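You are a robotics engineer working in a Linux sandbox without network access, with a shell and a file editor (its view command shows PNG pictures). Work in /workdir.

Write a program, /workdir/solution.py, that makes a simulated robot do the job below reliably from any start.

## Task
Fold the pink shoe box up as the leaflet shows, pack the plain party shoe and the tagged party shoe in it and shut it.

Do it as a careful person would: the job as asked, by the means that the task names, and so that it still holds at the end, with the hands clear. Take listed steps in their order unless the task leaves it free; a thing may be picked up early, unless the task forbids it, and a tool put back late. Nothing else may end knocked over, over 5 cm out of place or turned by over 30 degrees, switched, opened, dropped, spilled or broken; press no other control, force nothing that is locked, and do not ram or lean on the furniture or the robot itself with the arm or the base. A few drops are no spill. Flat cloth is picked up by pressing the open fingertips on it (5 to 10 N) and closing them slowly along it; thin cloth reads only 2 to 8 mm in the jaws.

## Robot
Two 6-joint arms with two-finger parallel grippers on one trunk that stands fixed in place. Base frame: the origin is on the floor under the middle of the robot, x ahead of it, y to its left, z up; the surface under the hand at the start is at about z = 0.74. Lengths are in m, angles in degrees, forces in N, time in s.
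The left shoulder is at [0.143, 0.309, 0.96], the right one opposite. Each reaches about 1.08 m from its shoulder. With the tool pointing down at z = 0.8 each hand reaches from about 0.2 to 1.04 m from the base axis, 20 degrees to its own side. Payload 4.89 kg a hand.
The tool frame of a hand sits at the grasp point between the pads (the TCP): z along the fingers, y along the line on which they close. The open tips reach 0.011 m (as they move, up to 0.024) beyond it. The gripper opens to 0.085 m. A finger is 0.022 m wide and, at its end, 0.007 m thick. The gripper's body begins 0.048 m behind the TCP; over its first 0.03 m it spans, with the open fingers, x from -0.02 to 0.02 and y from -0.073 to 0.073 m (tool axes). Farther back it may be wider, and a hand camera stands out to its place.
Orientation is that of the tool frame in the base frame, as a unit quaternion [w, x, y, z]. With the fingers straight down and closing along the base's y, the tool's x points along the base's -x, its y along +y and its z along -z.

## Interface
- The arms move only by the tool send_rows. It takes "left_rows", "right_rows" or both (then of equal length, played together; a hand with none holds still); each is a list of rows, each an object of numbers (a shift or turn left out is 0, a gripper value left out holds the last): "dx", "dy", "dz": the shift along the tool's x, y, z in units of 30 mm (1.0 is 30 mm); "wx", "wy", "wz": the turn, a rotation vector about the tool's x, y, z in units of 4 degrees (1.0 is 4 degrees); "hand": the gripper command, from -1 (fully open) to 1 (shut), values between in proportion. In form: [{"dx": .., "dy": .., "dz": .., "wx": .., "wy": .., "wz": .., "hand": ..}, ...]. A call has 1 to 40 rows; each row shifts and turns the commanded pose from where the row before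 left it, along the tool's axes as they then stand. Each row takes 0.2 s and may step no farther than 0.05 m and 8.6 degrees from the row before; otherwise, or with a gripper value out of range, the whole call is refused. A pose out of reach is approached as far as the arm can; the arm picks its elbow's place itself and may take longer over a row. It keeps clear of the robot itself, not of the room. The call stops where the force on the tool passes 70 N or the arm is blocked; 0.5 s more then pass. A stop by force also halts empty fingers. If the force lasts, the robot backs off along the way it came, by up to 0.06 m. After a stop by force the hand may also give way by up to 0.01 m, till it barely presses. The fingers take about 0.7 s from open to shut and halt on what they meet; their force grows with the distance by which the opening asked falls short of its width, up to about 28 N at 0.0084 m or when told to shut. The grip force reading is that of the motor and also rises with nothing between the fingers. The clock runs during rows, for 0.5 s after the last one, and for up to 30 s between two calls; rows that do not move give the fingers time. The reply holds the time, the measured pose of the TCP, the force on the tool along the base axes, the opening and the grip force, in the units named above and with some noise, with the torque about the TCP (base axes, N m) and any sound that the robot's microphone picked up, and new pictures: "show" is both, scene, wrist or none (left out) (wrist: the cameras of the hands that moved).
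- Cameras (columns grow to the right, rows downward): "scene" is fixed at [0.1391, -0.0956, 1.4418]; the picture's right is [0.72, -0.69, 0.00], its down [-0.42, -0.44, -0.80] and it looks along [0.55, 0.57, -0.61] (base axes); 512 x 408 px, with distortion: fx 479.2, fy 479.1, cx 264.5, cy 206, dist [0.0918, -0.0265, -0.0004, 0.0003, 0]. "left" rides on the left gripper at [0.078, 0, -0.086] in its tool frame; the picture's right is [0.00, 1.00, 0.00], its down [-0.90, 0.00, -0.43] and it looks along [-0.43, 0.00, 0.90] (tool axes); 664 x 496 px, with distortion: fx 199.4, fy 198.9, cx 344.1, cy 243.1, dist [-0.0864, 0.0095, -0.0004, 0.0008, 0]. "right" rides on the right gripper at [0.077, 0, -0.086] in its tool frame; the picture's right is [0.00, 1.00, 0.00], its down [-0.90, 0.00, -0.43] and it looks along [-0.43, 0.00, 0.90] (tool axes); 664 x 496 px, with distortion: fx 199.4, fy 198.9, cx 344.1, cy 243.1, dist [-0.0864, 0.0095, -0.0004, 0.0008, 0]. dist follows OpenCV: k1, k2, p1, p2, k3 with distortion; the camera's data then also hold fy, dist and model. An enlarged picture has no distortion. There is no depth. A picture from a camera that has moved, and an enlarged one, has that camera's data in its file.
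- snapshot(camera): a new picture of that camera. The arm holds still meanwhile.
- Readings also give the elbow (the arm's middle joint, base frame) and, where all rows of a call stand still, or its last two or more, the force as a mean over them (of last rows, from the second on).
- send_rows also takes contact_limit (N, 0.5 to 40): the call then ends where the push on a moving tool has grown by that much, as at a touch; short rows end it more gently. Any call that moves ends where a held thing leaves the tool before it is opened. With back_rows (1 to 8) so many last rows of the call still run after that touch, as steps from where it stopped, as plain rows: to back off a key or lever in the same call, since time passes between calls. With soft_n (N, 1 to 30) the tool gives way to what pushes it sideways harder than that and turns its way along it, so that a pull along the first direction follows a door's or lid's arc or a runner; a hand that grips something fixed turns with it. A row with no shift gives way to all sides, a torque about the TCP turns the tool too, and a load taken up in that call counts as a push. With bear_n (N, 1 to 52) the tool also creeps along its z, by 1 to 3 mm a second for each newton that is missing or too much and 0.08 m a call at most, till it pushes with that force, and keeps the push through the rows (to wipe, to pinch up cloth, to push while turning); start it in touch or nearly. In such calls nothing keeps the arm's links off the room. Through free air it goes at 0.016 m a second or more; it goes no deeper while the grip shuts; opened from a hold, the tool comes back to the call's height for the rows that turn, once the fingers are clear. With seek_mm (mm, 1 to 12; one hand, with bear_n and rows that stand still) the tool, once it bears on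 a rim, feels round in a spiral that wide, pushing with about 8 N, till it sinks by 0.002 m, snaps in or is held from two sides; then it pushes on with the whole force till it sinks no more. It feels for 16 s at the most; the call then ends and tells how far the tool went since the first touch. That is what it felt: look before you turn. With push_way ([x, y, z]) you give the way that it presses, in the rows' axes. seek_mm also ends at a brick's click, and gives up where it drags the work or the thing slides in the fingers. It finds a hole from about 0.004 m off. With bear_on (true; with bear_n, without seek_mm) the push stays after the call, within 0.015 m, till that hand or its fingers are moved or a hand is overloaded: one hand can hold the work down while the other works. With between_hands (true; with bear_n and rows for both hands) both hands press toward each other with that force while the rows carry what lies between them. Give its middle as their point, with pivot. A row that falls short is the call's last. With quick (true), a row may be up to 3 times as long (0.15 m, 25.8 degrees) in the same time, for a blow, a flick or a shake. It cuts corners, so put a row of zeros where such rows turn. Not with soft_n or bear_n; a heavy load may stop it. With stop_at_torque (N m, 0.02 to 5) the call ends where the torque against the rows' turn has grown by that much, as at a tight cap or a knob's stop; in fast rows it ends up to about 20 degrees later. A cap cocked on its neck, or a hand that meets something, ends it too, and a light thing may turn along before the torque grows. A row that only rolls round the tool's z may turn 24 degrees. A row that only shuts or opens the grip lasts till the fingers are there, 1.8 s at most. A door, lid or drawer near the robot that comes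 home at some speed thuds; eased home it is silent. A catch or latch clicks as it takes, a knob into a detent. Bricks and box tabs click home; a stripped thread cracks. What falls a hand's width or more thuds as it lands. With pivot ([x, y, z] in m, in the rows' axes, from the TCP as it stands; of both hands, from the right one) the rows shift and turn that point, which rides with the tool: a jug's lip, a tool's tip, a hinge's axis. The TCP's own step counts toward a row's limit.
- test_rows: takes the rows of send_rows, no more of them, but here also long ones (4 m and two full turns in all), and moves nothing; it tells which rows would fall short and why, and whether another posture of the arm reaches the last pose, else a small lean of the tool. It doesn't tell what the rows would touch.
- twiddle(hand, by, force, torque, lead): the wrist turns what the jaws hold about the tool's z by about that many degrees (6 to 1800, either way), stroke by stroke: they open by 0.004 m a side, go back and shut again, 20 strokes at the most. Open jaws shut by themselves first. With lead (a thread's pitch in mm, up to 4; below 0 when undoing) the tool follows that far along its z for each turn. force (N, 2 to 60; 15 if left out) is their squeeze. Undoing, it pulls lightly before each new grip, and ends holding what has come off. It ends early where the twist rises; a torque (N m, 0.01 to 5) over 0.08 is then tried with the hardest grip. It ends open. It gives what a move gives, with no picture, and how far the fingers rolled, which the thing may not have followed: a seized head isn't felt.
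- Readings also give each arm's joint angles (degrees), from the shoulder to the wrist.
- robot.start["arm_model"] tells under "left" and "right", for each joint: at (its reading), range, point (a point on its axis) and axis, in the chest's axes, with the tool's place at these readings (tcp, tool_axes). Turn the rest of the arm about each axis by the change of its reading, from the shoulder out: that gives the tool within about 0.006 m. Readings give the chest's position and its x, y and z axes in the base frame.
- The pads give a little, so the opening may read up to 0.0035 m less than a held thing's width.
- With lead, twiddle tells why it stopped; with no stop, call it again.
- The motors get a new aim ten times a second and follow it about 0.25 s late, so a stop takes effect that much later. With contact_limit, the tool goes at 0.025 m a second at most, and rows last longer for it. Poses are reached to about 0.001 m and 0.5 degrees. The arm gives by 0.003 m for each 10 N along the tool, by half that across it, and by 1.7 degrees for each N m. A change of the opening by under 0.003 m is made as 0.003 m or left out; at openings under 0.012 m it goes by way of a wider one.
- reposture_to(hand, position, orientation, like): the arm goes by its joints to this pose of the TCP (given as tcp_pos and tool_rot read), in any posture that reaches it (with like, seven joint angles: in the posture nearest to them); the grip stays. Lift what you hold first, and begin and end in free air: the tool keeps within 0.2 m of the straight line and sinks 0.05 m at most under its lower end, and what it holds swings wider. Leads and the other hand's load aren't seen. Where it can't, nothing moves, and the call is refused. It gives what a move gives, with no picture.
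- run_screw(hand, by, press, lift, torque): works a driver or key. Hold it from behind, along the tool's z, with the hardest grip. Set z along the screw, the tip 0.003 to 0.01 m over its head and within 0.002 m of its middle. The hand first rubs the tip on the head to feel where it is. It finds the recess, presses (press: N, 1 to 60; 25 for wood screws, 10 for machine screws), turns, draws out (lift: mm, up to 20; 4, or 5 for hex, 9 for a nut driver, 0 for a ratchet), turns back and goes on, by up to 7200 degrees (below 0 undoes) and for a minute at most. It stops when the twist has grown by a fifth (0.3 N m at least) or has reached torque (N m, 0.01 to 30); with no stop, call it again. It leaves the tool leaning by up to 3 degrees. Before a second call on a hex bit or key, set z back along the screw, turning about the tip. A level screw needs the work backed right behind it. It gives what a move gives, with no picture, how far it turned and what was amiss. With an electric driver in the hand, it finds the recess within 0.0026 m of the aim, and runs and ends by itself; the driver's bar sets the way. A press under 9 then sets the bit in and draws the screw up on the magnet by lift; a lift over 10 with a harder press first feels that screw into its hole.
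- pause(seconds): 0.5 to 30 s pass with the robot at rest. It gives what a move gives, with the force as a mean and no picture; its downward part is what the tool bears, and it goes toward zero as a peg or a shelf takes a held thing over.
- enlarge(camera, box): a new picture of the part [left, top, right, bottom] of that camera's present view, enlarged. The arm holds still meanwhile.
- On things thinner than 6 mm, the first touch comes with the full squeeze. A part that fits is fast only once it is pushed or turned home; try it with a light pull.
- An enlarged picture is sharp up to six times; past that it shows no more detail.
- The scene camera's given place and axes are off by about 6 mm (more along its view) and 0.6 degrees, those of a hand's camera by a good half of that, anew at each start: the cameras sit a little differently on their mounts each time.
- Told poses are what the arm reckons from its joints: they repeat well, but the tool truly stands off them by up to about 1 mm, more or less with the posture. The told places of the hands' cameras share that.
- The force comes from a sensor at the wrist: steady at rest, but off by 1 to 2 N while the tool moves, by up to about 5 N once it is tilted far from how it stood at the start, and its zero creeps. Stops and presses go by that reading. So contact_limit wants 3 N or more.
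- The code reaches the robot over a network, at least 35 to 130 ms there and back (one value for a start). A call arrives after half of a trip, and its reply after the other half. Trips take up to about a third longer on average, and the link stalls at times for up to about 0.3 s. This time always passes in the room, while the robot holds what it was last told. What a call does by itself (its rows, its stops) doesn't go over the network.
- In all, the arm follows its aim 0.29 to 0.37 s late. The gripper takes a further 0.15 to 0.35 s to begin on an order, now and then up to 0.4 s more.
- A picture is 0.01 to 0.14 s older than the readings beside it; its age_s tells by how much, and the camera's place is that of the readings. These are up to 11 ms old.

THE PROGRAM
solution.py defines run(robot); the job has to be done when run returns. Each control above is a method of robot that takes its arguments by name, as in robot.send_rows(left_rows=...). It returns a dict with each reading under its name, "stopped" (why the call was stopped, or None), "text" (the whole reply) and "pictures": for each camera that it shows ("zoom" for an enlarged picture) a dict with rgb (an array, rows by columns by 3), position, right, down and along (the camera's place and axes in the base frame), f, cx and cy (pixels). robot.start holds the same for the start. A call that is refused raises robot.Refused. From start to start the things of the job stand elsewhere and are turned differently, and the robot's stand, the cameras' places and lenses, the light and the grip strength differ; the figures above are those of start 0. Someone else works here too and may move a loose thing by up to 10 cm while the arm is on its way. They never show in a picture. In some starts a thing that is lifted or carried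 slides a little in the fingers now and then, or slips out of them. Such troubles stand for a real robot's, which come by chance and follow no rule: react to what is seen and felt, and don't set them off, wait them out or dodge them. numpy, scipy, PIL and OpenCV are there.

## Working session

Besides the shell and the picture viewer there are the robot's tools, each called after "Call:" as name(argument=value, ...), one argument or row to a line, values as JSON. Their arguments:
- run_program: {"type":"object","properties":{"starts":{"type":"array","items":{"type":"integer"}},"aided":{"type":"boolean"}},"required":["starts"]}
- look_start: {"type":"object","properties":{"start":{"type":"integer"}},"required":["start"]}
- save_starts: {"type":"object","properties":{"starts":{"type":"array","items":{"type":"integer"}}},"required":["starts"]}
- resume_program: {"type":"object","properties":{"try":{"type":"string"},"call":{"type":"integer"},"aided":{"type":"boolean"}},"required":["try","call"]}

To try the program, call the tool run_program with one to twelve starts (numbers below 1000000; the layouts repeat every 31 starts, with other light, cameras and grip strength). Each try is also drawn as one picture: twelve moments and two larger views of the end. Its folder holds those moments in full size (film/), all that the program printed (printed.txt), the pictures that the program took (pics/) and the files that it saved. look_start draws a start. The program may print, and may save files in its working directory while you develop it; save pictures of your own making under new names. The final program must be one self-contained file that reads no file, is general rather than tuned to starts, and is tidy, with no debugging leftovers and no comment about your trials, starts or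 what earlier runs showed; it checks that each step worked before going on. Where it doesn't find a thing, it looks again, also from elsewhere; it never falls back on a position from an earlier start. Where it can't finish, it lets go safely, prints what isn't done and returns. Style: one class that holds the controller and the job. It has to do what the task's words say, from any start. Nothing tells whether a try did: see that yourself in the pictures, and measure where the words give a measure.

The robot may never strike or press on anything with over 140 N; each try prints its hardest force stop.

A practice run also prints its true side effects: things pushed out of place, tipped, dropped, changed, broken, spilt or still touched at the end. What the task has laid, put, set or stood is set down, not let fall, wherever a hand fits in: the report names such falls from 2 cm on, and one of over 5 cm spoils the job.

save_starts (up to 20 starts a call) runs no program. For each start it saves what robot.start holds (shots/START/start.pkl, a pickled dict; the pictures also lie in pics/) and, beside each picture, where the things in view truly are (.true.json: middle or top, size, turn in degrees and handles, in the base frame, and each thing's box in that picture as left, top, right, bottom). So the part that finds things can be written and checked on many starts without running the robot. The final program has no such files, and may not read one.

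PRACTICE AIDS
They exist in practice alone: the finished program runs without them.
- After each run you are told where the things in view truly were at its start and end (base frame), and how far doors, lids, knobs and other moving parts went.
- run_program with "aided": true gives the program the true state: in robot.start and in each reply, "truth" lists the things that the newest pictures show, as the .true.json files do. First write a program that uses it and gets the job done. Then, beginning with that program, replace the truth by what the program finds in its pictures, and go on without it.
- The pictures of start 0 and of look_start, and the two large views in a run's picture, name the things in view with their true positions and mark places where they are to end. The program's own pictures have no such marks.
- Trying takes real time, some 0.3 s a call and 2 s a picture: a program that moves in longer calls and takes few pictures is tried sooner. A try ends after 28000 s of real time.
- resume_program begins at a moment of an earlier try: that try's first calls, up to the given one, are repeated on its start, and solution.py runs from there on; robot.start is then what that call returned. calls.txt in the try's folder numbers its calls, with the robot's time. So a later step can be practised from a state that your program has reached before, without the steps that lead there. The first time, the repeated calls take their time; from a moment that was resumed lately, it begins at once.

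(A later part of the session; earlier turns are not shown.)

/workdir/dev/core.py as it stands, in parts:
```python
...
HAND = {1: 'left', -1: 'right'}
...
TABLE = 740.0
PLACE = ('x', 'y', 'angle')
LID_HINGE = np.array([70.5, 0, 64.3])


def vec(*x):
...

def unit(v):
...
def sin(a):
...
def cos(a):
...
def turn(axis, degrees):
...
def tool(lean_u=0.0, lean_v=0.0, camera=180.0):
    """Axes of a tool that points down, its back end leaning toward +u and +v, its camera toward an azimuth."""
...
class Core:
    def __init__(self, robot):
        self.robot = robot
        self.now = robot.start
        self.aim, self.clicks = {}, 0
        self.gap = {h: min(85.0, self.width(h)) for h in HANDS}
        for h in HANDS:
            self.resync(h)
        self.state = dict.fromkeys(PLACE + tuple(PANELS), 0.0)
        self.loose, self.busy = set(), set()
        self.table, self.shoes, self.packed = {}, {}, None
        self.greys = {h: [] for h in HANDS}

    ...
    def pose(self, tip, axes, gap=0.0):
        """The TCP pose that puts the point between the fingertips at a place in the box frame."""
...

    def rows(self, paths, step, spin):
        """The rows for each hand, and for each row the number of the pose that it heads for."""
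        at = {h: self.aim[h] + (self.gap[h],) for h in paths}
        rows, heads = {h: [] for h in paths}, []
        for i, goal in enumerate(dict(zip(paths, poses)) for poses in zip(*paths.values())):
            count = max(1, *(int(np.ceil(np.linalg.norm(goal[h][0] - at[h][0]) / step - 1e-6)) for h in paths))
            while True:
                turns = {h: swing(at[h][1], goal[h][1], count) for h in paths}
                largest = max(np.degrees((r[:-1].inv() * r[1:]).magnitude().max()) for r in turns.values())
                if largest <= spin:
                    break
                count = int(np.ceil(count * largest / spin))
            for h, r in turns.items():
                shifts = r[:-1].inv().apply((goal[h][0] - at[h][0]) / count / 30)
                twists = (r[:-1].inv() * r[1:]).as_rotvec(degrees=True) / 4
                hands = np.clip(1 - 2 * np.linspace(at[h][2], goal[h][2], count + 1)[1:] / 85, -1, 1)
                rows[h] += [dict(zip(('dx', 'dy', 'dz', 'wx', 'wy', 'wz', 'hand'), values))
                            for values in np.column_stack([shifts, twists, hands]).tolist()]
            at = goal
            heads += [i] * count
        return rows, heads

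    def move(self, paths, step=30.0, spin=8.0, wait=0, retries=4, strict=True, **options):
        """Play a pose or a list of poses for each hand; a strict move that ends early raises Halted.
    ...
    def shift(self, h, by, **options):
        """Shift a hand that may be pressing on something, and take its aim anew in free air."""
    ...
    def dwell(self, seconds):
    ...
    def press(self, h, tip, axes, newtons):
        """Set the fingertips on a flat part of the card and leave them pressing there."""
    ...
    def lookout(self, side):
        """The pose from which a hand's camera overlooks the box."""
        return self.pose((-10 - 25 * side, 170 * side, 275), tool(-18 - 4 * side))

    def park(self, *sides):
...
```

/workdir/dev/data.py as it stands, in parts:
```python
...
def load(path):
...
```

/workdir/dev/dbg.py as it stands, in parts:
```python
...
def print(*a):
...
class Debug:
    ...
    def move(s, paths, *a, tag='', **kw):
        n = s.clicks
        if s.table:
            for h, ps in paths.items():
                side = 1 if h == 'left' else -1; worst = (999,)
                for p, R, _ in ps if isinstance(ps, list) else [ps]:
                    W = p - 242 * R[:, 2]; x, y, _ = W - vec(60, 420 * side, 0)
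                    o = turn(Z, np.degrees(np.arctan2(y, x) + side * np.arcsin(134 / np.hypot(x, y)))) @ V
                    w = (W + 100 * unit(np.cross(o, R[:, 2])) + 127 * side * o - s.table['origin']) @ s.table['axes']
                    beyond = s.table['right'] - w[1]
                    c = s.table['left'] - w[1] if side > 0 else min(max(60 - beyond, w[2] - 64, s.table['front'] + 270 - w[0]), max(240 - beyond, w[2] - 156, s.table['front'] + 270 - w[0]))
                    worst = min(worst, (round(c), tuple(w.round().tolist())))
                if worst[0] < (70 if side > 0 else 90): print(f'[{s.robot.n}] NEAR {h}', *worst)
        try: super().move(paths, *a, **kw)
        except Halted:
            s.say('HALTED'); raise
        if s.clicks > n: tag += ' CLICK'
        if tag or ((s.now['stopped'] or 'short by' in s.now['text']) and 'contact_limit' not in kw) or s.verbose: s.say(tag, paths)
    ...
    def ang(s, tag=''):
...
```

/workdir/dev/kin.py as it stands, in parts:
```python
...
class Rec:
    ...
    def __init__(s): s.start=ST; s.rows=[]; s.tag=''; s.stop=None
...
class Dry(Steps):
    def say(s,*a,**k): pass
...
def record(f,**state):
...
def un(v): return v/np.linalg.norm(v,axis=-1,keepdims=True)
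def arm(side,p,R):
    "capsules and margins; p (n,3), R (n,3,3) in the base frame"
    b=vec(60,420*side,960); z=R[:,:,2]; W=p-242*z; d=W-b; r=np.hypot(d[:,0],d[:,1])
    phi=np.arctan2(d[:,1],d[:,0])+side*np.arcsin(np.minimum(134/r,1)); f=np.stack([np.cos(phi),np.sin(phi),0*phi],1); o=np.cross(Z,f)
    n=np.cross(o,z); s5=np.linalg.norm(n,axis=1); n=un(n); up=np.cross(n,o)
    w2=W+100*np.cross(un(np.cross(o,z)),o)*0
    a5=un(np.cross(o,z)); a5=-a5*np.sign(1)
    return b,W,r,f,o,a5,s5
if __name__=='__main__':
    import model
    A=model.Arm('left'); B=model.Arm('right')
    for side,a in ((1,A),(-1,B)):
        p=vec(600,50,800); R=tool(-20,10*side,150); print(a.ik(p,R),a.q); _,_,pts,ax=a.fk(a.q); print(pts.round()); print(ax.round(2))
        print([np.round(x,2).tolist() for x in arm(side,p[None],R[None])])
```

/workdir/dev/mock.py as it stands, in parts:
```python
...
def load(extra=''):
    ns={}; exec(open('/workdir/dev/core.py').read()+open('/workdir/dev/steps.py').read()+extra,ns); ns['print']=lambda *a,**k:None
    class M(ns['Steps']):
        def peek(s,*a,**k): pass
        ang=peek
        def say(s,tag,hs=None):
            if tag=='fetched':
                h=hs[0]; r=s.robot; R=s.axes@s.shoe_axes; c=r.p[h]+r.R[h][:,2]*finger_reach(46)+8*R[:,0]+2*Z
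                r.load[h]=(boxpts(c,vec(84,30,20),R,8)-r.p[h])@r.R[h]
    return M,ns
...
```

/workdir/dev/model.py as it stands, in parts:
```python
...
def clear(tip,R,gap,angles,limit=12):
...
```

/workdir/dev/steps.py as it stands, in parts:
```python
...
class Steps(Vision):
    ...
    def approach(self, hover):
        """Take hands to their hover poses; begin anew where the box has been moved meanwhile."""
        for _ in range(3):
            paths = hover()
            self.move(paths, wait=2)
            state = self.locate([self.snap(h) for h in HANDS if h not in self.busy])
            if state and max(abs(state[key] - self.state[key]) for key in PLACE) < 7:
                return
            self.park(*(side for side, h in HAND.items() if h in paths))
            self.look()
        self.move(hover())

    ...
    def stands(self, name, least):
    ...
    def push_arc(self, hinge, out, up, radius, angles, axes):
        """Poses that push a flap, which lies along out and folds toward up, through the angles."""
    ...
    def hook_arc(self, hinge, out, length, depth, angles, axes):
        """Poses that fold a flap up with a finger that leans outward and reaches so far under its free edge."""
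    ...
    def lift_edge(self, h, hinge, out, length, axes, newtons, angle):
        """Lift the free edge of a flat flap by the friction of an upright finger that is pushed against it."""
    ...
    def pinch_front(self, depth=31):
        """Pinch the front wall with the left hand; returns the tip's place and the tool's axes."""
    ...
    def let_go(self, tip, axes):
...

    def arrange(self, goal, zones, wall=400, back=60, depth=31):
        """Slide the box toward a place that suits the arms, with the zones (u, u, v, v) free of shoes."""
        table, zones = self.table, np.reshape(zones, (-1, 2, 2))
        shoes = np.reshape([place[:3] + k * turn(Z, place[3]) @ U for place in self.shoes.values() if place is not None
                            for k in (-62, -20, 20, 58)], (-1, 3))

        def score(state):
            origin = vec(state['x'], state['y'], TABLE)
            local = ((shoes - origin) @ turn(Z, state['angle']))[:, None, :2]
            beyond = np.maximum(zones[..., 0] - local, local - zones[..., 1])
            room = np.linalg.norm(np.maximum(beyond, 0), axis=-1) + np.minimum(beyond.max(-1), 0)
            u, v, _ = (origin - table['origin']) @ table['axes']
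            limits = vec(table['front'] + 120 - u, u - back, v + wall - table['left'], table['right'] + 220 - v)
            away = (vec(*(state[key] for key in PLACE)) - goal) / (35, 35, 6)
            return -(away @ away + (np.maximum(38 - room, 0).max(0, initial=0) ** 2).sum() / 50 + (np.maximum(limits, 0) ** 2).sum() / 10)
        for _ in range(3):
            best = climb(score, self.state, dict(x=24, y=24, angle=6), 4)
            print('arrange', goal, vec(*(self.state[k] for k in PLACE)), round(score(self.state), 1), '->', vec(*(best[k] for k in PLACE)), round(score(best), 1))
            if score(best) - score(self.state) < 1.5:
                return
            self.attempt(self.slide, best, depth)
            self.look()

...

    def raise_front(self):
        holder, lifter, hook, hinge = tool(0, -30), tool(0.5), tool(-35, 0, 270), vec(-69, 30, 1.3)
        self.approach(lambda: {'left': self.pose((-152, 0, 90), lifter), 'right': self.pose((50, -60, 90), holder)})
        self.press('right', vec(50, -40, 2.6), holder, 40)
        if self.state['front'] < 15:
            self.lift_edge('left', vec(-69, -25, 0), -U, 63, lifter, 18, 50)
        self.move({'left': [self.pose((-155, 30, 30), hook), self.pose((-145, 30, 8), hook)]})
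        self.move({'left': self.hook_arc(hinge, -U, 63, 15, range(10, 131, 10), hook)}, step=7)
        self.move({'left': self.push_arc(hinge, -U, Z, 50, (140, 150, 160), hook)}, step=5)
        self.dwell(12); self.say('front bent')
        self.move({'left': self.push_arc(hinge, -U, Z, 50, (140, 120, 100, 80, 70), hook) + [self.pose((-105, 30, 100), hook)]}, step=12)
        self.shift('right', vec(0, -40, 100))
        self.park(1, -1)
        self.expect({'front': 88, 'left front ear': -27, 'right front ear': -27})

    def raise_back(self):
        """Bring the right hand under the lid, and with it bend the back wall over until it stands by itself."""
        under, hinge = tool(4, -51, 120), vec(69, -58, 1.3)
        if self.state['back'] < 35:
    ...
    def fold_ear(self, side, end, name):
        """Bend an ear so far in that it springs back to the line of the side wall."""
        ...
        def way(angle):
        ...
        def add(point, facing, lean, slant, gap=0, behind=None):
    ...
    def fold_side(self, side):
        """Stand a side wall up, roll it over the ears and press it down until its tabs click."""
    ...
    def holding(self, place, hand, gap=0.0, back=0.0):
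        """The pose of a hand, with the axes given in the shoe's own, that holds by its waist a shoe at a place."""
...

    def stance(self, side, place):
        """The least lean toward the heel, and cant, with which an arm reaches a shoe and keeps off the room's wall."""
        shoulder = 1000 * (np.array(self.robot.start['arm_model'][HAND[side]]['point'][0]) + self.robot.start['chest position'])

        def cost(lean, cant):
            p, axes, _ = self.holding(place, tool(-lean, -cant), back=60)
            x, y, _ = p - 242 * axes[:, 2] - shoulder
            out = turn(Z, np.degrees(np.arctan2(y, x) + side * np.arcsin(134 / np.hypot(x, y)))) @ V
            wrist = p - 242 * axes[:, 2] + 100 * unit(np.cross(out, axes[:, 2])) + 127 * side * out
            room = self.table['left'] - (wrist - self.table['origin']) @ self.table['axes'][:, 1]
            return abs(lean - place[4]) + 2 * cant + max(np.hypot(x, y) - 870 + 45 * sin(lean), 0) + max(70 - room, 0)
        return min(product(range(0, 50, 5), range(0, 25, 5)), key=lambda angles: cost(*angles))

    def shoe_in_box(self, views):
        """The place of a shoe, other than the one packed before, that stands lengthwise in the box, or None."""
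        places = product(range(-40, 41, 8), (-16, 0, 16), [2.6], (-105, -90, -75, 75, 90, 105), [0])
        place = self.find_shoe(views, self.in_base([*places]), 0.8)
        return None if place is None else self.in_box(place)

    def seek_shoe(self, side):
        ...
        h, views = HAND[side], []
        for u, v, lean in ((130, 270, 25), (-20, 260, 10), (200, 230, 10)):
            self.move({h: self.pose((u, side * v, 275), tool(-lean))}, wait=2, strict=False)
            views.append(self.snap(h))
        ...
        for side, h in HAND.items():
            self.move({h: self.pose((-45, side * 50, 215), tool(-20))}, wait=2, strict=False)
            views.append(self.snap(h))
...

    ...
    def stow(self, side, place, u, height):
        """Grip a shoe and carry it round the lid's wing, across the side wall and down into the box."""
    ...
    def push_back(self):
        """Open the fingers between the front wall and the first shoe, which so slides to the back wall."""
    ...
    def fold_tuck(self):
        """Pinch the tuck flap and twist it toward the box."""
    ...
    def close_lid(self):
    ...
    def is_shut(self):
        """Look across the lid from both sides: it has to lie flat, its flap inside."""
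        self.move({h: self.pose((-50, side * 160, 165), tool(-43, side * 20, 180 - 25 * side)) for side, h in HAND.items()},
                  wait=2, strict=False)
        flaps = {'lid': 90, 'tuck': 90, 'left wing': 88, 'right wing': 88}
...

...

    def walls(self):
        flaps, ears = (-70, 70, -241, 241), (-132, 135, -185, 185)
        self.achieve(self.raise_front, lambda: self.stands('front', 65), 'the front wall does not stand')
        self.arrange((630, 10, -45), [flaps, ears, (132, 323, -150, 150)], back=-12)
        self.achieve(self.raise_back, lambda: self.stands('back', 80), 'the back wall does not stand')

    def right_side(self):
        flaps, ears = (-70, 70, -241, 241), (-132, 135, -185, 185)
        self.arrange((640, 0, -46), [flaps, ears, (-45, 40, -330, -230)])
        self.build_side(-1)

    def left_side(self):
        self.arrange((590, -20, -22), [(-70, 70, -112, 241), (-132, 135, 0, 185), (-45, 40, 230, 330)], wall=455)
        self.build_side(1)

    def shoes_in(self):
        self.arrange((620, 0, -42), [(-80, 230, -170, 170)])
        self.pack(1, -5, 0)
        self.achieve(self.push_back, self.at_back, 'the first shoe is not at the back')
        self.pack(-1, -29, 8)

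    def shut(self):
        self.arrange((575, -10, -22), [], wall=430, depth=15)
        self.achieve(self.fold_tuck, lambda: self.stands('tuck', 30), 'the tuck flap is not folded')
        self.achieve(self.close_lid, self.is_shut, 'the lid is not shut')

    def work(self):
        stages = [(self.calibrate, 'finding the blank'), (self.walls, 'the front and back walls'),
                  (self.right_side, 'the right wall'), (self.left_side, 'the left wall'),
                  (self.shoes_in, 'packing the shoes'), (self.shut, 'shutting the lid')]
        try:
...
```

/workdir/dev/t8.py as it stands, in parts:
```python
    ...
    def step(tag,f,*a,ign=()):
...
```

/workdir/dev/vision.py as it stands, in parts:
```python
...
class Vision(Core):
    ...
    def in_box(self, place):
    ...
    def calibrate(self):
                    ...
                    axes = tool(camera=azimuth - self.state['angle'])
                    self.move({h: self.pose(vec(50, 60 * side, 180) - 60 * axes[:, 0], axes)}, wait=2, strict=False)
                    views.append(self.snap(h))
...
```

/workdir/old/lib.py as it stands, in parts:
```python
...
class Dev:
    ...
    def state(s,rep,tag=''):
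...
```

```bash
cd /workdir/dev; python3 - <<'EOF'
s=open('kin.py').read()
s=s[:s.index("def arm(side,p,R):")]+'''def arm(side,p,R):
    b=vec(60,420*side,960); z=R[:,:,2]; x=R[:,:,0]; y=R[:,:,1]; W=p-242*z; d=W-b; r=np.hypot(d[:,0],d[:,1])
    phi=np.arctan2(d[:,1],d[:,0])+side*np.arcsin(np.minimum(134/r,1)); f=np.stack([np.cos(phi),np.sin(phi),0*phi],1); o=np.cross(Z,f)
    a5=-un(np.cross(o,z)); w2=W-100*a5; w1=w2+127*side*o
    rho=((w2-b)*f).sum(1); hh=w2[:,2]-960; L=np.hypot(rho,hh); Lc=np.clip(L,40,816.9)
    al=np.arctan2(hh,rho)+np.arccos(np.clip((425**2+Lc**2-392**2)/(2*425*Lc),-1,1))
    e=b+425*(np.cos(al)[:,None]*f+np.sin(al)[:,None]*Z); sh=b-138*side*o; e0=e-138*side*o; el=e-7*side*o
    caps=[(sh,e0,58),(e0,el,62),(el,w1,45),(w1+40*side*o,w2,48),(w2,W,45),(W-40*z,W+160*z,45),(p-70*z-45*y,p-70*z+45*y,22),(p-100*z,p-100*z+85*x,22),(p-50*z,p+15*z,14)]
    t=np.linspace(0,1,5)[:,None,None]
    pts=np.concatenate([a+t*(c-a) for a,c,_ in caps]).transpose(1,0,2); rad=np.repeat([c[2] for c in caps],5)
    j6=np.degrees(np.arctan2((x*np.cross(z,-a5)).sum(1),(x*-a5).sum(1))); j6=np.degrees(np.unwrap(np.radians(j6)))
    return pts,rad,dict(far=(817-L).min(),near=(r-280).min(),j6=175-np.abs(j6).max())
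def margins(seq,x,y,a,table=None,arms=True):
    P,R=seq; B=turn(Z,a); P=P@B.T+vec(x,y,740); R=B@R; out={}; C=[]
    for i,(side,h) in enumerate(HAND.items()):
        pts,rad,m=arm(side,P[:,i],R[:,i]); C.append(pts[:,10:]); out.update({k+h[0].upper():v for k,v in m.items()})
        if table:
            q=(pts-table['origin'])@table['axes']
            if side>0: out['wall']=(table['left']-q[...,1]-rad).min()
            else:
                bey=table['right']-q[...,1]; fr=table['front']+270-q[...,0]
                out['bench']=(np.minimum(np.maximum(np.maximum(60-bey,q[...,2]-64),fr),np.maximum(np.maximum(240-bey,q[...,2]-156),fr))-rad).min()
    if arms: out['arms']=(np.linalg.norm(C[0][:,:,None]-C[1][:,None],axis=-1)-rad[10:,None]-rad[10:]).min()
    return out
def shoe_stage(side,u,hgt,lean):
    def f(d):
        d.thick=42; d.lean=lean; d.move({HAND[side]:d.holding((40,side*255,12,0,0),tool(-lean))}); d.robot.rows.clear(); d.stow(side,vec(40,side*255,0,0,0),u,hgt); d.park(side)
    return f
def side_stage(side):
    def f(d):
        for end in (1,-1): d.fold_ear(side,end,'lid')
        d.fold_side(side)
    return f
def pinch(d): d.let_go(*d.pinch_front()); d.park(1)
def shut(d): d.fold_tuck(); d.close_lid(); d.is_shut.__func__; 
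def stages():
    S=dict(front=record(lambda d:d.raise_front()),pinch=record(pinch,front=88),back=record(lambda d:d.raise_back(),front=88),
      right=record(side_stage(-1)),left=record(side_stage(1)),spread=record(lambda d:d.push_back()),shut=record(shut))
    for lean in (0,30): S[f'plain{lean}']=record(shoe_stage(1,-5,0,lean)); S[f'tag{lean}']=record(shoe_stage(-1,-29,8,lean))
    return S
def fmt(m): return ' '.join(f'{k}={v:.0f}' for k,v in m.items() if v<(25 if k[:2]=='j6' else 50))
def table_of(run): return pickle.load(open(f'/workdir/runs/{run}/m_calibrate.pkl','rb'))
if __name__=='__main__':
    S=stages(); T=table_of('065_start15')['table']
    for k,g in dict(front=(630,35,-30),pinch=(630,35,-30),back=(630,10,-45),right=(640,0,-46),left=(590,-20,-22),plain0=(620,0,-42),plain30=(620,0,-42),spread=(620,0,-42),tag0=(620,0,-42),shut=(575,-10,-22)).items():
        print(k,len(S[k][0]),fmt(margins(S[k],*g,T)))
    T=table_of('068_start0')['table']
    for k in S: print('0',k,fmt(margins(S[k],549,478,2,T)))
'''
open('kin.py','w').write(s)
EOF
time python3 kin.py
```

```text
front 84 arms=32
pinch 32 
back 165 bench=27
right 205 nearR=20 bench=15 arms=47
left 203 arms=47
plain0 46 
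plain30 43 
spread 33 
tag0 45 
shut 182 nearL=11 arms=47
0 front nearL=-84 farR=11 arms=32
0 pinch farR=17
0 back farR=-159 bench=11
0 right farR=4 bench=48 arms=47
0 left wall=-19 farR=-5 arms=47
0 spread farR=17
0 shut nearL=-67 farR=-137 arms=30
0 plain0 farR=17
0 tag0 farR=-87
0 plain30 farR=17
0 tag30 farR=17
real	0m0.831s
user	0m0.957s
sys	0m0.056s
```

```bash
cd /workdir/dev; cat > t16.py <<'EOF'
from kin import *
S=stages(); M=table_of('068_start0'); T=M['table']
shoes=np.reshape([pl[:3]+k*turn(Z,pl[3])@U for pl in M['shoes'].values() for k in (-62,-20,20,58)],(-1,3))
flaps, ears = (-70, 70, -241, 241), (-132, 135, -185, 185)
ZN=dict(front=[flaps,ears,(132,323,-150,150)],back=[flaps,ears,(132,323,-150,150)],right=[flaps, ears, (-45, 40, -330, -230)],left=[(-70, 70, -112, 241), (-132, 135, 0, 185), (-45, 40, 230, 330)],tag0=[(-80, 230, -170, 170)],tag30=[(-80, 230, -170, 170)],shut=[])
def room(k,x,y,a):
    z=np.reshape(ZN[k],(-1,2,2))
    if not len(z): return 99
    l=((shoes-vec(x,y,740))@turn(Z,a))[:,None,:2]; b=np.maximum(z[...,0]-l,l-z[...,1])
    return (np.linalg.norm(np.maximum(b,0),axis=-1)+np.minimum(b.max(-1),0)).min()
for k in ZN:
  for use in (0,1):
    best=[]
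    for x in range(480,760,20):
        for y in range(240,560,20):
            for a in range(-50,50,5):
                rm=room(k,x,y,a)
                if use and rm<30: continue
                m=margins(S[k],x,y,a,T,arms=False); v=min(min(m[j] for j in ('farL','farR','nearL','nearR','wall')),m['bench']+15,3*m['j6L'],3*m['j6R'])
                best.append((round(v),x,y,a,round(rm)))
    best.sort(reverse=True); b=best[0]
    print(k,'shoes' if use else 'free ',best[:3],fmt(margins(S[k],*b[1:4],T)))
EOF
time python3 t16.py
```

```text
front free  [(93, 580, 320, -50, -36), (87, 600, 320, -50, -23), (85, 580, 300, -50, -22)] arms=32
front shoes [(23, 600, 440, -20, 30), (6, 580, 440, -20, 31), (4, 480, 520, -25, 41)] nearL=23 farR=27 arms=32
back free  [(34, 480, 240, -50, -26), (31, 480, 260, -50, -42), (29, 480, 280, -50, -57)] j6L=16 j6R=11 bench=19
back shoes [(4, 480, 480, -20, 35), (2, 500, 480, -20, 42), (0, 480, 520, -25, 41)] nearL=43 j6L=13 farR=15 bench=-11
right free  [(101, 480, 260, -35, 12), (100, 480, 240, -35, 0), (98, 500, 240, -40, -15)] arms=47
right shoes [(89, 480, 320, -30, 40), (87, 480, 300, -35, 35), (84, 480, 340, -30, 50)] arms=47
left free  [(103, 580, 300, -20, 16), (101, 600, 300, -15, 1), (100, 600, 300, -20, 0)] arms=47
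left shoes [(90, 560, 320, -20, 31), (88, 560, 320, -25, 32), (85, 540, 320, -25, 44)] arms=47
tag0 free  [(132, 480, 240, -40, -95), (129, 500, 240, -30, -113), (129, 480, 240, -35, -95)] 
tag0 shoes [(20, 540, 360, 20, 33), (17, 520, 380, 15, 48), (17, 500, 380, 10, 40)] nearL=20 farR=25 bench=31
tag30 free  [(171, 480, 280, -45, -68), (168, 480, 260, -45, -82), (166, 500, 240, -50, -111)] 
tag30 shoes [(83, 480, 440, -10, 39), (82, 520, 420, -5, 31), (82, 480, 440, -5, 48)] 
shut free  [(59, 580, 300, -35, 99), (58, 600, 300, -35, 99), (58, 580, 260, -40, 99)] j6L=23 arms=16
shut shoes [(59, 580, 300, -35, 99), (58, 600, 300, -35, 99), (58, 580, 260, -40, 99)] j6L=23 arms=16
real	0m32.247s
user	0m32.390s
sys	0m0.036s
```

```bash
cd /workdir; grep -h "short by\|out of reach" runs/06[3-5]*/log.txt | cut -c1-260 | head; grep -c "short by" runs/06[3-5]*/log.txt | tr '\n' ' '; sed -n '30,36p' runs/068_start0/calls.txt; ls runs/*/m_calibrate.pkl | tr '\n' ' '
```

```text
[47] HALTED |l [-70 34 90] F[ 0 0 -0] w26.1 ## left hand out of reach, approached as far as the arm can: row 3 (row 3: the arm would meet the other arm; short by 0.015 m and 0.0 degrees)
FAILED a pose is out of reach
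[289] STOP in row 3 (right hand): the force on the tool passed its limit at 84 N (the readings are from after the stop); the commanded pose is now the measured one ## right hand out of reach, approached as far as the arm can: row 3 (row 3: joint 3 at its end (
[4] HALTED |l [ 67 77 206] F[-0 1 -0] w0.0 ## left hand out of reach, approached as far as the arm can: row 6 (row 6: joint 3 at its end (1 is at the shoulder); short by 0.008 m and 1.0 degrees)
    s the arm can: row 6 (row 6: joint 3 at its end (1 is at the shoulder); short by 0.008 m and 1.0 degrees) | right_tcp_pos: [0.5329, -0.2373, 1.0381] | right_tool_rot: [0.105, 0.497, 0.859, -0.063] | right_force: [-1.1, 0.4, 0.8] | right_ft_torque: [-0.05, 
FAILED a pose is out of reach
[4] |l [ 66 76 206] F[-1 0 -0] w0.0 ## left hand out of reach, approached as far as the arm can: row 6 (row 6: joint 3 at its end (1 is at the shoulder); short by 0.008 m and 1.0 degrees)
[6] |l [ 66 77 205] F[-0 -0 0] w0.0 err[-18 -34 25] ## left hand out of reach, approached as far as the arm can: row 1 (row 1: joint 3 at its end (1 is at the shoulder); short by 0.003 m and 4.0 degrees)
[10] |l [ 33 152 211] F[-0 0 -1] w0.0 ## left hand out of reach, approached as far as the arm can: row 3 (row 3: joint 3 at its end (1 is at the shoulder); short by 0.009 m and 8.0 degrees)
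runs/063_start3/log.txt:0 runs/063_start5/log.txt:1 runs/063_start6/log.txt:0 runs/063_start7/log.txt:0 runs/064_start11/log.txt:0 runs/064_start12/log.txt:0 runs/064_start13/log.txt:0 runs/064_start14/log.txt:0 runs/064_start15/log.txt:1 runs/064_start36/log.txt:0 runs/064_start8/log.txt:0 runs/064_start9/log.txt:2 runs/065_start12/log.txt:0 runs/065_start15/log.txt:0 runs/065_start8/log.txt:0 runs/065_start9/log.txt:3 30 55.6 s pause
31 58.3 s send_rows
32 60.3 s send_rows
33 66.2 s send_rows
34 68.2 s send_rows
35 80.7 s pause
36 84.3 s send_rows
runs/050_start10/m_calibrate.pkl runs/051_start10/m_calibrate.pkl runs/057_start1/m_calibrate.pkl runs/057_start2/m_calibrate.pkl runs/057_start3/m_calibrate.pkl runs/057_start4/m_calibrate.pkl runs/063_start3/m_calibrate.pkl runs/063_start5/m_calibrate.pkl runs/063_start6/m_calibrate.pkl runs/063_start7/m_calibrate.pkl runs/064_start11/m_calibrate.pkl runs/064_start12/m_calibrate.pkl runs/064_start13/m_calibrate.pkl runs/064_start14/m_calibrate.pkl runs/064_start15/m_calibrate.pkl runs/064_start36/m_calibrate.pkl runs/064_start8/m_calibrate.pkl runs/065_start12/m_calibrate.pkl runs/065_start15/m_calibrate.pkl runs/065_start8/m_calibrate.pkl runs/065_start9/m_calibrate.pkl runs/068_start0/m_calibrate.pkl 
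```

```bash
cd /workdir/dev; cat > t17.py <<'EOF'
from kin import *
S=stages(); T=table_of('068_start0')['table']
def desc(p,R):
    tip=p+24*R[:,2]; z=R[:,2]; a=np.degrees(np.arccos(-z[2])); l=-z[:2]/(np.hypot(*z[:2])+1e-9)*a
    return f'{tip.round()} lean{l.round()}'
for k,places in dict(front=[(549,478,2),(530,80,-18)],back=[(490,480,-20),(700,-100,-45),(560,60,-25)],right=[(500,440,-25),(560,0,-46),(720,36,-16)],left=[(560,420,-20),(660,-110,-22)],tag0=[(520,420,-5)],plain0=[(500,420,-5)],plain30=[(500,420,-5)],spread=[(500,420,-5)],shut=[(580,300,-35),(560,-10,-22),(600,330,-20)]).items():
  for x,y,a in places:
    P,R=S[k]; B=turn(Z,a); out=f'{k} {x},{y},{a}:'
    for i,side in enumerate(HAND):
        ms=[arm(side,(B@P[j,i]+vec(x,y,740))[None],(B@R[j,i])[None])[2] for j in range(len(P))]
        for key in ('far','near'):
            j=int(np.argmin([m[key] for m in ms]))
            if ms[j][key]<60: out+=f' {key}{"LR"[i]}={ms[j][key]:.0f}@{desc(P[j,i],R[j,i])}'
    print(out.replace('. ',' ').replace('.]',']').replace('  ',' '))
EOF
python3 t17.py
```

```text
front 549,478,2: nearL=-84@[-155  30  30] lean[-35  0] farR=11@[ 50 -40 11] lean[ -0 -30]
front 530,80,-18: nearL=6@[-155  30  30] lean[-35  0]
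back 490,480,-20: nearL=53@[-15 -20 100] lean[-20 -0] farR=9@[ 87 -30 51] lean[ 45 -30]
back 700,-100,-45:
back 560,60,-25:
right 500,440,-25: farR=48@[ -20 -105 110] lean[-37  0]
right 560,0,-46: nearR=-41@[ 15 -265  50] lean[-16 -34]
right 720,36,-16:
left 560,420,-20: farR=53@[ -4 -40 36] lean[ 0 -15]
left 660,-110,-22: farL=17@[127 179 76] lean[ 4 27]
tag0 520,420,-5: farR=-25@[-29 -8 100] lean[0 0]
plain0 500,420,-5:
plain30 500,420,-5:
spread 500,420,-5:
shut 580,300,-35: nearL=59@[ 45 -0 198] lean[-91  0]
shut 560,-10,-22: nearL=-2@[-150 120 190] lean[-50  8] nearR=46@[-110 -200 140] lean[-45 -10]
shut 600,330,-20: nearL=8@[-78 97 112] lean[-70  0] farR=-0@[105 -10 60] lean[ 8 -10]
```

```bash
cd /workdir/dev; python3 - <<'EOF'
s=open('core.py').read()
s=s.replace('''        self.table, self.shoes, self.packed = {}, {}, None
''','''        self.shoulders = {side: 1000 * np.add(self.now['arm_model'][h]['point'][0], self.now['chest position'])
                          for side, h in HAND.items()}
        self.table, self.shoes, self.packed = dict(left=np.inf, origin=self.origin, axes=self.axes), {}, None
''')
s=s.replace('''    def rows(self, paths, step, spin):''','''    def strain(self, side, pose):
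        """By how much a pose takes an arm's wrist too far from its shoulder, too near to it and too near to the room's wall."""
        p, axes, _ = pose
        centre = p - 242 * axes[:, 2] - self.shoulders[side]
        radius = max(np.hypot(*centre[:2]), 134)
        across = turn(Z, np.degrees(np.arctan2(centre[1], centre[0]) + side * np.arcsin(134 / radius))) @ V
        wrist = centre + 100 * unit(np.cross(across, axes[:, 2])) + 134 * side * across
        room = self.table['left'] - (self.shoulders[side] + wrist - self.table['origin']) @ self.table['axes'][:, 1]
        return np.maximum((np.linalg.norm(wrist) - 785, 310 - radius, 65 - room), 0)

    def viewpoint(self, side, tip, axes):
        """A pose to take a picture from, shifted as far as the arm's reach demands."""
        p, axes, gap = pose = self.pose(tip, axes)
        far, near, _ = self.strain(side, pose)
        return p + (near - far) * unit((p - self.shoulders[side]) * (1, 1, 0)), axes, gap

    def rows(self, paths, step, spin):''')
s=s.replace("""if stop or any(float(short) > 0.003 for short in re.findall(r'short by ([\\d.]+) m', self.now['text'])):""","""if stop or 'short by' in self.now['text']:""")
s=s.replace("return self.pose((-10 - 25 * side, 170 * side, 275), tool(-18 - 4 * side))","return self.viewpoint(side, (-10 - 25 * side, 170 * side, 275), tool(-18 - 4 * side))")
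open('core.py','w').write(s)

s=open('vision.py').read()
s=s.replace("self.move({h: self.pose(vec(50, 60 * side, 180) - 60 * axes[:, 0], axes)}, wait=2, strict=False)","self.move({h: self.viewpoint(side, vec(50, 60 * side, 180) - 60 * axes[:, 0], axes)}, wait=2, strict=False)")
open('vision.py','w').write(s)

s=open('dbg.py').read()
s=s.replace("        if s.table:\n","        if 'right' in s.table:\n")
open('dbg.py','w').write(s)

s=open('steps.py').read()
a=s.index("    def arrange(self"); b=s.index("        for _ in range(3):\n            best = climb")
s=s[:a]+'''    def arrange(self, goal, zones, extremes, wall=400, back=60, depth=31):
        """Slide the box toward a goal, so that the zones (u, u, v, v) are free of shoes and the extremes within reach.

        Each extreme is a side, a place for that hand's fingertips and the tool's two leans.
        """
        table, zones = self.table, np.reshape(zones, (-1, 2, 2))
        shoes = np.reshape([place[:3] + k * turn(Z, place[3]) @ U for place in self.shoes.values() if place is not None
                            for k in (-62, -20, 20, 58)], (-1, 3))

        def score(state):
            origin, axes = vec(state['x'], state['y'], TABLE), turn(Z, state['angle'])
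            local = ((shoes - origin) @ axes)[:, None, :2]
            beyond = np.maximum(zones[..., 0] - local, local - zones[..., 1])
            room = np.linalg.norm(np.maximum(beyond, 0), axis=-1) + np.minimum(beyond.max(-1), 0)
            crowding = np.maximum(38 - room, 0).max(0, initial=0)
            strain = np.ravel([self.strain(side, (origin + axes @ (tip - 24 * tool(*leans)[:, 2]), axes @ tool(*leans), 0))
                               for side, tip, *leans in extremes])
            u, v, _ = (origin - table['origin']) @ table['axes']
            overhang = np.maximum((table['front'] + 120 - u, u - back, v + wall - table['left'], table['right'] + 220 - v), 0)
            away = np.abs(vec(*(state[key] for key in PLACE)) - goal) / (35, 35, 6)
            return -(away @ np.minimum(away, 4) + (crowding @ crowding + strain @ strain) / 50 + overhang @ overhang / 10)
'''+s[b:]
a=s.index("    def raise_front(self):"); b=s.index("        self.shift('right', vec(0, -40, 100))")
s=s[:a]+'''    def raise_front(self):
        """Lift the front wall's edge, reach under it and bend it over until it stands by itself."""
        hinge, hook = min(((vec(-69, 30 + slew, 1.3), turn(Z, -slew) @ tool(-35, 0, 270)) for slew in (0, 15, 30, 45, 55)),
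                          key=lambda way: self.strain(1, self.pose(way[0] + (-86, 0, 29), way[1])).sum())
        spot, holder = min(((vec(50, v, 2.6), tool(0, lean)) for v, lean in ((-40, -30), (-85, -35), (-140, -40))),
                           key=lambda way: self.strain(-1, self.pose(*way)).sum())
        lifter, beside = tool(0.5), hinge[1] * V
        self.approach(lambda: {'left': self.pose((-152, 0, 90), lifter), 'right': self.pose(spot + (0, -20, 87), holder)})
        self.press('right', spot, holder, 40)
        if self.state['front'] < 15:
            self.lift_edge('left', vec(-69, -25, 0), -U, 63, lifter, 18, 50)
        self.move({'left': [self.pose(beside + (-155, 0, 30), hook), self.pose(beside + (-145, 0, 8), hook)]})
        self.move({'left': self.hook_arc(hinge, -U, 63, 15, range(10, 131, 10), hook)}, step=7)
        self.move({'left': self.push_arc(hinge, -U, Z, 50, (140, 150, 160), hook)}, step=5)
        self.dwell(12); self.say('front bent'); self.ang()
        self.move({'left': [*self.push_arc(hinge, -U, Z, 50, (140, 120, 100, 80, 70), hook),
                            self.pose(beside + (-105, 0, 100), hook)]}, step=12)
'''+s[b:]
a=s.index("    def stance(self, side, place):"); b=s.index("    def shoe_in_box(self, views):")
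s=s[:a]+'''    def stance(self, side, place):
        """The least lean toward the heel, and cant, with which an arm reaches a shoe and then the box."""
        def cost(lean, cant):
            poses = (self.holding(place, tool(-lean, -cant)), self.holding(place + (0, 0, 50, 0, 0), tool(-lean, -cant), back=60),
                     self.holding((-20, 0, 84, -90 * side, 0), tool(-lean)))
            return abs(lean - place[4]) + 2 * cant + np.max([self.strain(side, pose) for pose in poses], 0).sum()
        return min(product(range(0, 50, 5), range(0, 25, 5)), key=lambda angles: cost(*angles))

'''+s[b:]
s=s.replace("self.move({h: self.pose((u, side * v, 275), tool(-lean))}, wait=2, strict=False)","self.move({h: self.viewpoint(side, (u, side * v, 275), tool(-lean))}, wait=2, strict=False)")
s=s.replace("self.move({h: self.pose((-45, side * 50, 215), tool(-20))}, wait=2, strict=False)","self.move({h: self.viewpoint(side, (-45, side * 50, 215), tool(-20))}, wait=2, strict=False)")
s=s.replace('''        self.move({h: self.pose((-50, side * 160, 165), tool(-43, side * 20, 180 - 25 * side)) for side, h in HAND.items()},
                  wait=2, strict=False)''','''        self.move({h: self.viewpoint(side, (-50, side * 160, 165), tool(-43, side * 20, 180 - 25 * side))
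                   for side, h in HAND.items()}, wait=2, strict=False)''')
a=s.index("    def walls(self):"); b=s.index("    def work(self):")
s=s[:a]+'''    def walls(self):
        self.achieve(self.raise_front, lambda: self.stands('front', 65), 'the front wall does not stand')
        self.arrange((630, 10, -45), [FLAPS, EARS_OUT, (132, 323, -150, 150)],
                     [(-1, (285, -140, 150), 4, -51), (-1, (87, -30, 51), 45, -30), (1, (-15, -20, 100), -20, 0)], back=-12)
        self.achieve(self.raise_back, lambda: self.stands('back', 80), 'the back wall does not stand')

    def right_side(self):
        self.arrange((640, 0, -46), [FLAPS, EARS_OUT, (-45, 40, -330, -230)],
                     [(-1, (15, -265, 50), -16, -34), (-1, (-20, -105, 110), -37, 0), (-1, (127, -179, 76), 4, -27)])
        self.build_side(-1)

    def left_side(self):
        self.arrange((590, -20, -22), [(-70, 70, -112, 241), (-132, 135, 0, 185), (-45, 40, 230, 330)],
                     [(1, (15, 265, 50), -16, 34), (1, (127, 179, 76), 4, 27), (-1, (-4, -40, 36), 0, -15)], wall=455)
        self.build_side(1)

    def shoes_in(self):
        self.arrange((620, 0, -42), [(-80, 230, -170, 170)], [(-1, (-29, -8, 100), 0, -15), (1, (-25, 235, 58), -40, 0)])
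        self.pack(1, -5, 0)
        self.achieve(self.push_back, self.at_back, 'the first shoe is not at the back')
        self.pack(-1, -29, 8)

    def shut(self):
        self.arrange((575, -10, -22), [], [(1, (-160, 120, 190), -50, 8), (1, (-88, 97, 112), -70, 0), (1, (35, 0, 198), -91, 0),
                                           (-1, (-120, -200, 140), -45, -10), (-1, (95, -10, 60), 8, -10)], wall=430, depth=15)
        self.achieve(self.fold_tuck, lambda: self.stands('tuck', 30), 'the tuck flap is not folded')
        self.achieve(self.close_lid, self.is_shut, 'the lid is not shut')

'''+s[b:]
open('steps.py','w').write(s)
s=open('core.py').read()
s=s.replace("LID_HINGE = np.array([70.5, 0, 64.3])\n","LID_HINGE = np.array([70.5, 0, 64.3])\nFLAPS, EARS_OUT = (-70, 70, -241, 241), (-132, 135, -185, 185)\n")
open('core.py','w').write(s)
EOF
cat > t18.py <<'EOF'
"dry run of the whole job on the surveyed layouts: placements and margins"
from kin import *
S=stages()
class Plan(Dry):
    def slide(s,goal,depth): s.state.update({k:goal[k] for k in PLACE})
    def look(s,*a): return []
    def achieve(s,step,*a):
        n=step.__name__
        if n=='raise_front':
            s.robot.place(s); s.robot.rows.clear(); step(); r=s.robot.rows
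            S['front']=np.array([[(h[0]-s.origin)@s.axes for h in row] for row in r])[::2],np.array([[s.axes.T@h[1] for h in row] for row in r])[::2]
        k={'raise_front':'front','raise_back':'back','close_lid':'shut'}.get(n)
        if k: s.rep(k)
    def rep(s,k,extra=''):
        g=[s.state[j] for j in PLACE]; m=margins(S[k],*g,s.table); m.pop('arms') if m['arms']>25 else 0
        s.out.append(f"{k}({g[0]:.0f},{g[1]:.0f},{g[2]:.0f}){extra} "+' '.join(f'{k}={v:.0f}' for k,v in m.items() if v<(10 if k[:2] in('j6','be','wa') else 20)))
    def build_side(s,side): s.rep(HAND[side])
    def pack(s,side,u,h):
        place=s.in_box(s.shoes.pop(side)); lean,cant=s.stance(side,place)
        s.out.append(f'{HAND[side][0]}shoe{lean}/{cant}')
        s.robot.place(s); s.robot.rows.clear(); s.thick=42; s.hover_over=lambda side,place:(s.move({HAND[side]:s.holding(place+(0,0,50,0,0),tool(-lean,-cant),80,60)}),(place,lean,cant))[1]
        s.stow(side,place,u,h); s.thick=3; r=s.robot.rows
        seq=np.array([[(h[0]-s.origin)@s.axes for h in row] for row in r])[::2],np.array([[s.axes.T@h[1] for h in row] for row in r])[::2]
        m=margins(seq,*[s.state[j] for j in PLACE],s.table); s.out[-1]+=' '+' '.join(f'{k}={v:.0f}' for k,v in m.items() if v<(10 if k[:2] in('j6','be','wa') else 20))
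def plan(state,table,shoes):
    r=Rec(); d=Plan.__new__(Plan); d.thick=3; Steps.__init__(d,r); d.state.update(state); d.table=table; d.shoes=dict(shoes); d.out=[]; r.place(d)
    for st in (d.walls,d.right_side,d.left_side,d.shoes_in,d.shut): st()
    return '| '.join(d.out)
def marks():
    seen={}
    for f in sorted(glob.glob('/workdir/runs/0[5-9]*/m_calibrate.pkl')+glob.glob('/workdir/runs/1*/m_calibrate.pkl')):
        M=pickle.load(open(f,'rb')); n=int(f.split('start')[1].split('/')[0])%31
        if M['shoes'] and all(p is not None for p in M['shoes'].values()):
            M['shoes']={k:(p if len(p)==5 else vec(p[0],p[1],740,p[-1],0)) for k,p in M['shoes'].items()}; seen[n]=M
    return dict(sorted(seen.items()))
if __name__=='__main__':
    for n,M in marks().items(): print(n,plan(M['state'],M['table'],M['shoes']))
EOF
time python3 t18.py
```

```text
0 front(549,476,2) | back(537,470,-26) farR=15 bench=-26| right(549,353,-47) | left(579,323,-23) | lshoe0/0 | rshoe20/0 | shut(579,317,-29) 
1 front(677,-87,-19) | back(638,-63,-44) | right(674,-27,-46) | left(626,-75,-22) | lshoe45/0 farL=-9 wall=6| rshoe0/0 | shut(638,-63,-22) 
2 front(628,-84,-40) | back(622,-6,-46) | right(643,-12,-40) | left(589,-39,-22) wall=6| lshoe45/5 wall=-9| rshoe0/0 | shut(601,-27,-22) 
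3 front(615,1,-71) | back(615,19,-45) | right(654,-11,-44) | left(591,-20,-22) | lshoe0/0 | rshoe0/0 | shut(597,-23,-23) 
4 front(564,-63,-32) | back(615,9,-45) | right(621,6,-36) | left(576,-30,-22) wall=6| lshoe15/0 | rshoe0/0 | shut(597,-21,-24) 
5 front(692,69,-65) | back(632,27,-43) | right(632,27,-43) bench=5| left(590,-21,-22) | lshoe40/0 | rshoe0/0 | shut(596,-15,-26) 
6 front(691,47,-58) | back(637,35,-44) | right(637,35,-44) | left(589,-19,-22) | lshoe5/5 | rshoe0/0 | shut(598,-22,-24) 
7 front(691,-4,-54) | back(646,14,-45) | right(646,14,-45) | left(610,-22,-22) | lshoe40/0 | rshoe0/0 | shut(613,-19,-22) 
8 front(700,-57,-28) | back(667,-33,-45) | right(667,-33,-45) | left(622,-78,-22) | lshoe30/5 wall=-2| rshoe0/0 | shut(640,-60,-22) 
9 front(674,-140,-59) | back(674,-92,-44) | right(683,-83,-44) | left(641,-125,-22) wall=9| lshoe45/0 | rshoe0/0 | shut(665,-101,-22) 
10 front(660,-12,-36) | back(633,0,-45) | right(651,0,-46) | left(609,-24,-22) | lshoe25/0 wall=0| rshoe0/0 | shut(609,-24,-22) 
11 front(535,-46,-26) | back(589,26,-45) | right(619,14,-36) | left(586,-34,-22) wall=4| lshoe0/5 | rshoe0/0 | shut(595,-28,-23) 
12 front(665,12,-66) | back(632,0,-45) bench=10| right(650,0,-46) | left(596,-33,-22) | lshoe45/0 | rshoe0/0 | shut(608,-21,-22) 
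13 front(665,-37,-59) | back(641,11,-45) | right(641,11,-45) | left(605,-25,-22) | lshoe40/0 | rshoe0/0 | shut(602,-25,-22) 
14 front(704,85,-53) | back(632,31,-44) | right(632,31,-44) bench=8| left(590,-20,-22) | lshoe30/0 | rshoe0/0 | shut(599,-20,-23) 
15 front(628,34,-30) | back(649,61,-23) | right(712,34,-15) | left(613,4,-23) | lshoe25/0 | rshoe0/0 | shut(598,-20,-24) 
real	0m5.941s
user	0m5.896s
sys	0m0.198s
```

```bash
cd /workdir; ls; ls dev | head -100; wc -l dev/core.py dev/vision.py dev/steps.py dev/dbg.py
```

```text
dev
old
pics
runs
shots
solution.py
start0
chk.py
core.py
core_v11.py
data.py
dbg.py
e10.py
e11.py
ev.py
final.py
final_solution.py
geo.py
kin.py
layouts.py
mk.py
mk.sh
mock.py
model.py
old_steps.py
rect.py
sheet.py
show.py
st.py
steps.py
steps_v10.py
steps_v11.py
steps_v6.py
t1.py
t10.py
t11.py
t12.py
t13.py
t14.py
t15.py
t16.py
t17.py
t18.py
t2.py
t3.py
t4.py
t5.py
t6.py
t7.py
t8.py
t9.py
tops.py
tops2.py
v1.py
v2.py
v3.py
vision.py
vision_v10.py
vision_v11.py
  239 dev/core.py
  351 dev/vision.py
  593 dev/steps.py
   97 dev/dbg.py
 1280 total
```

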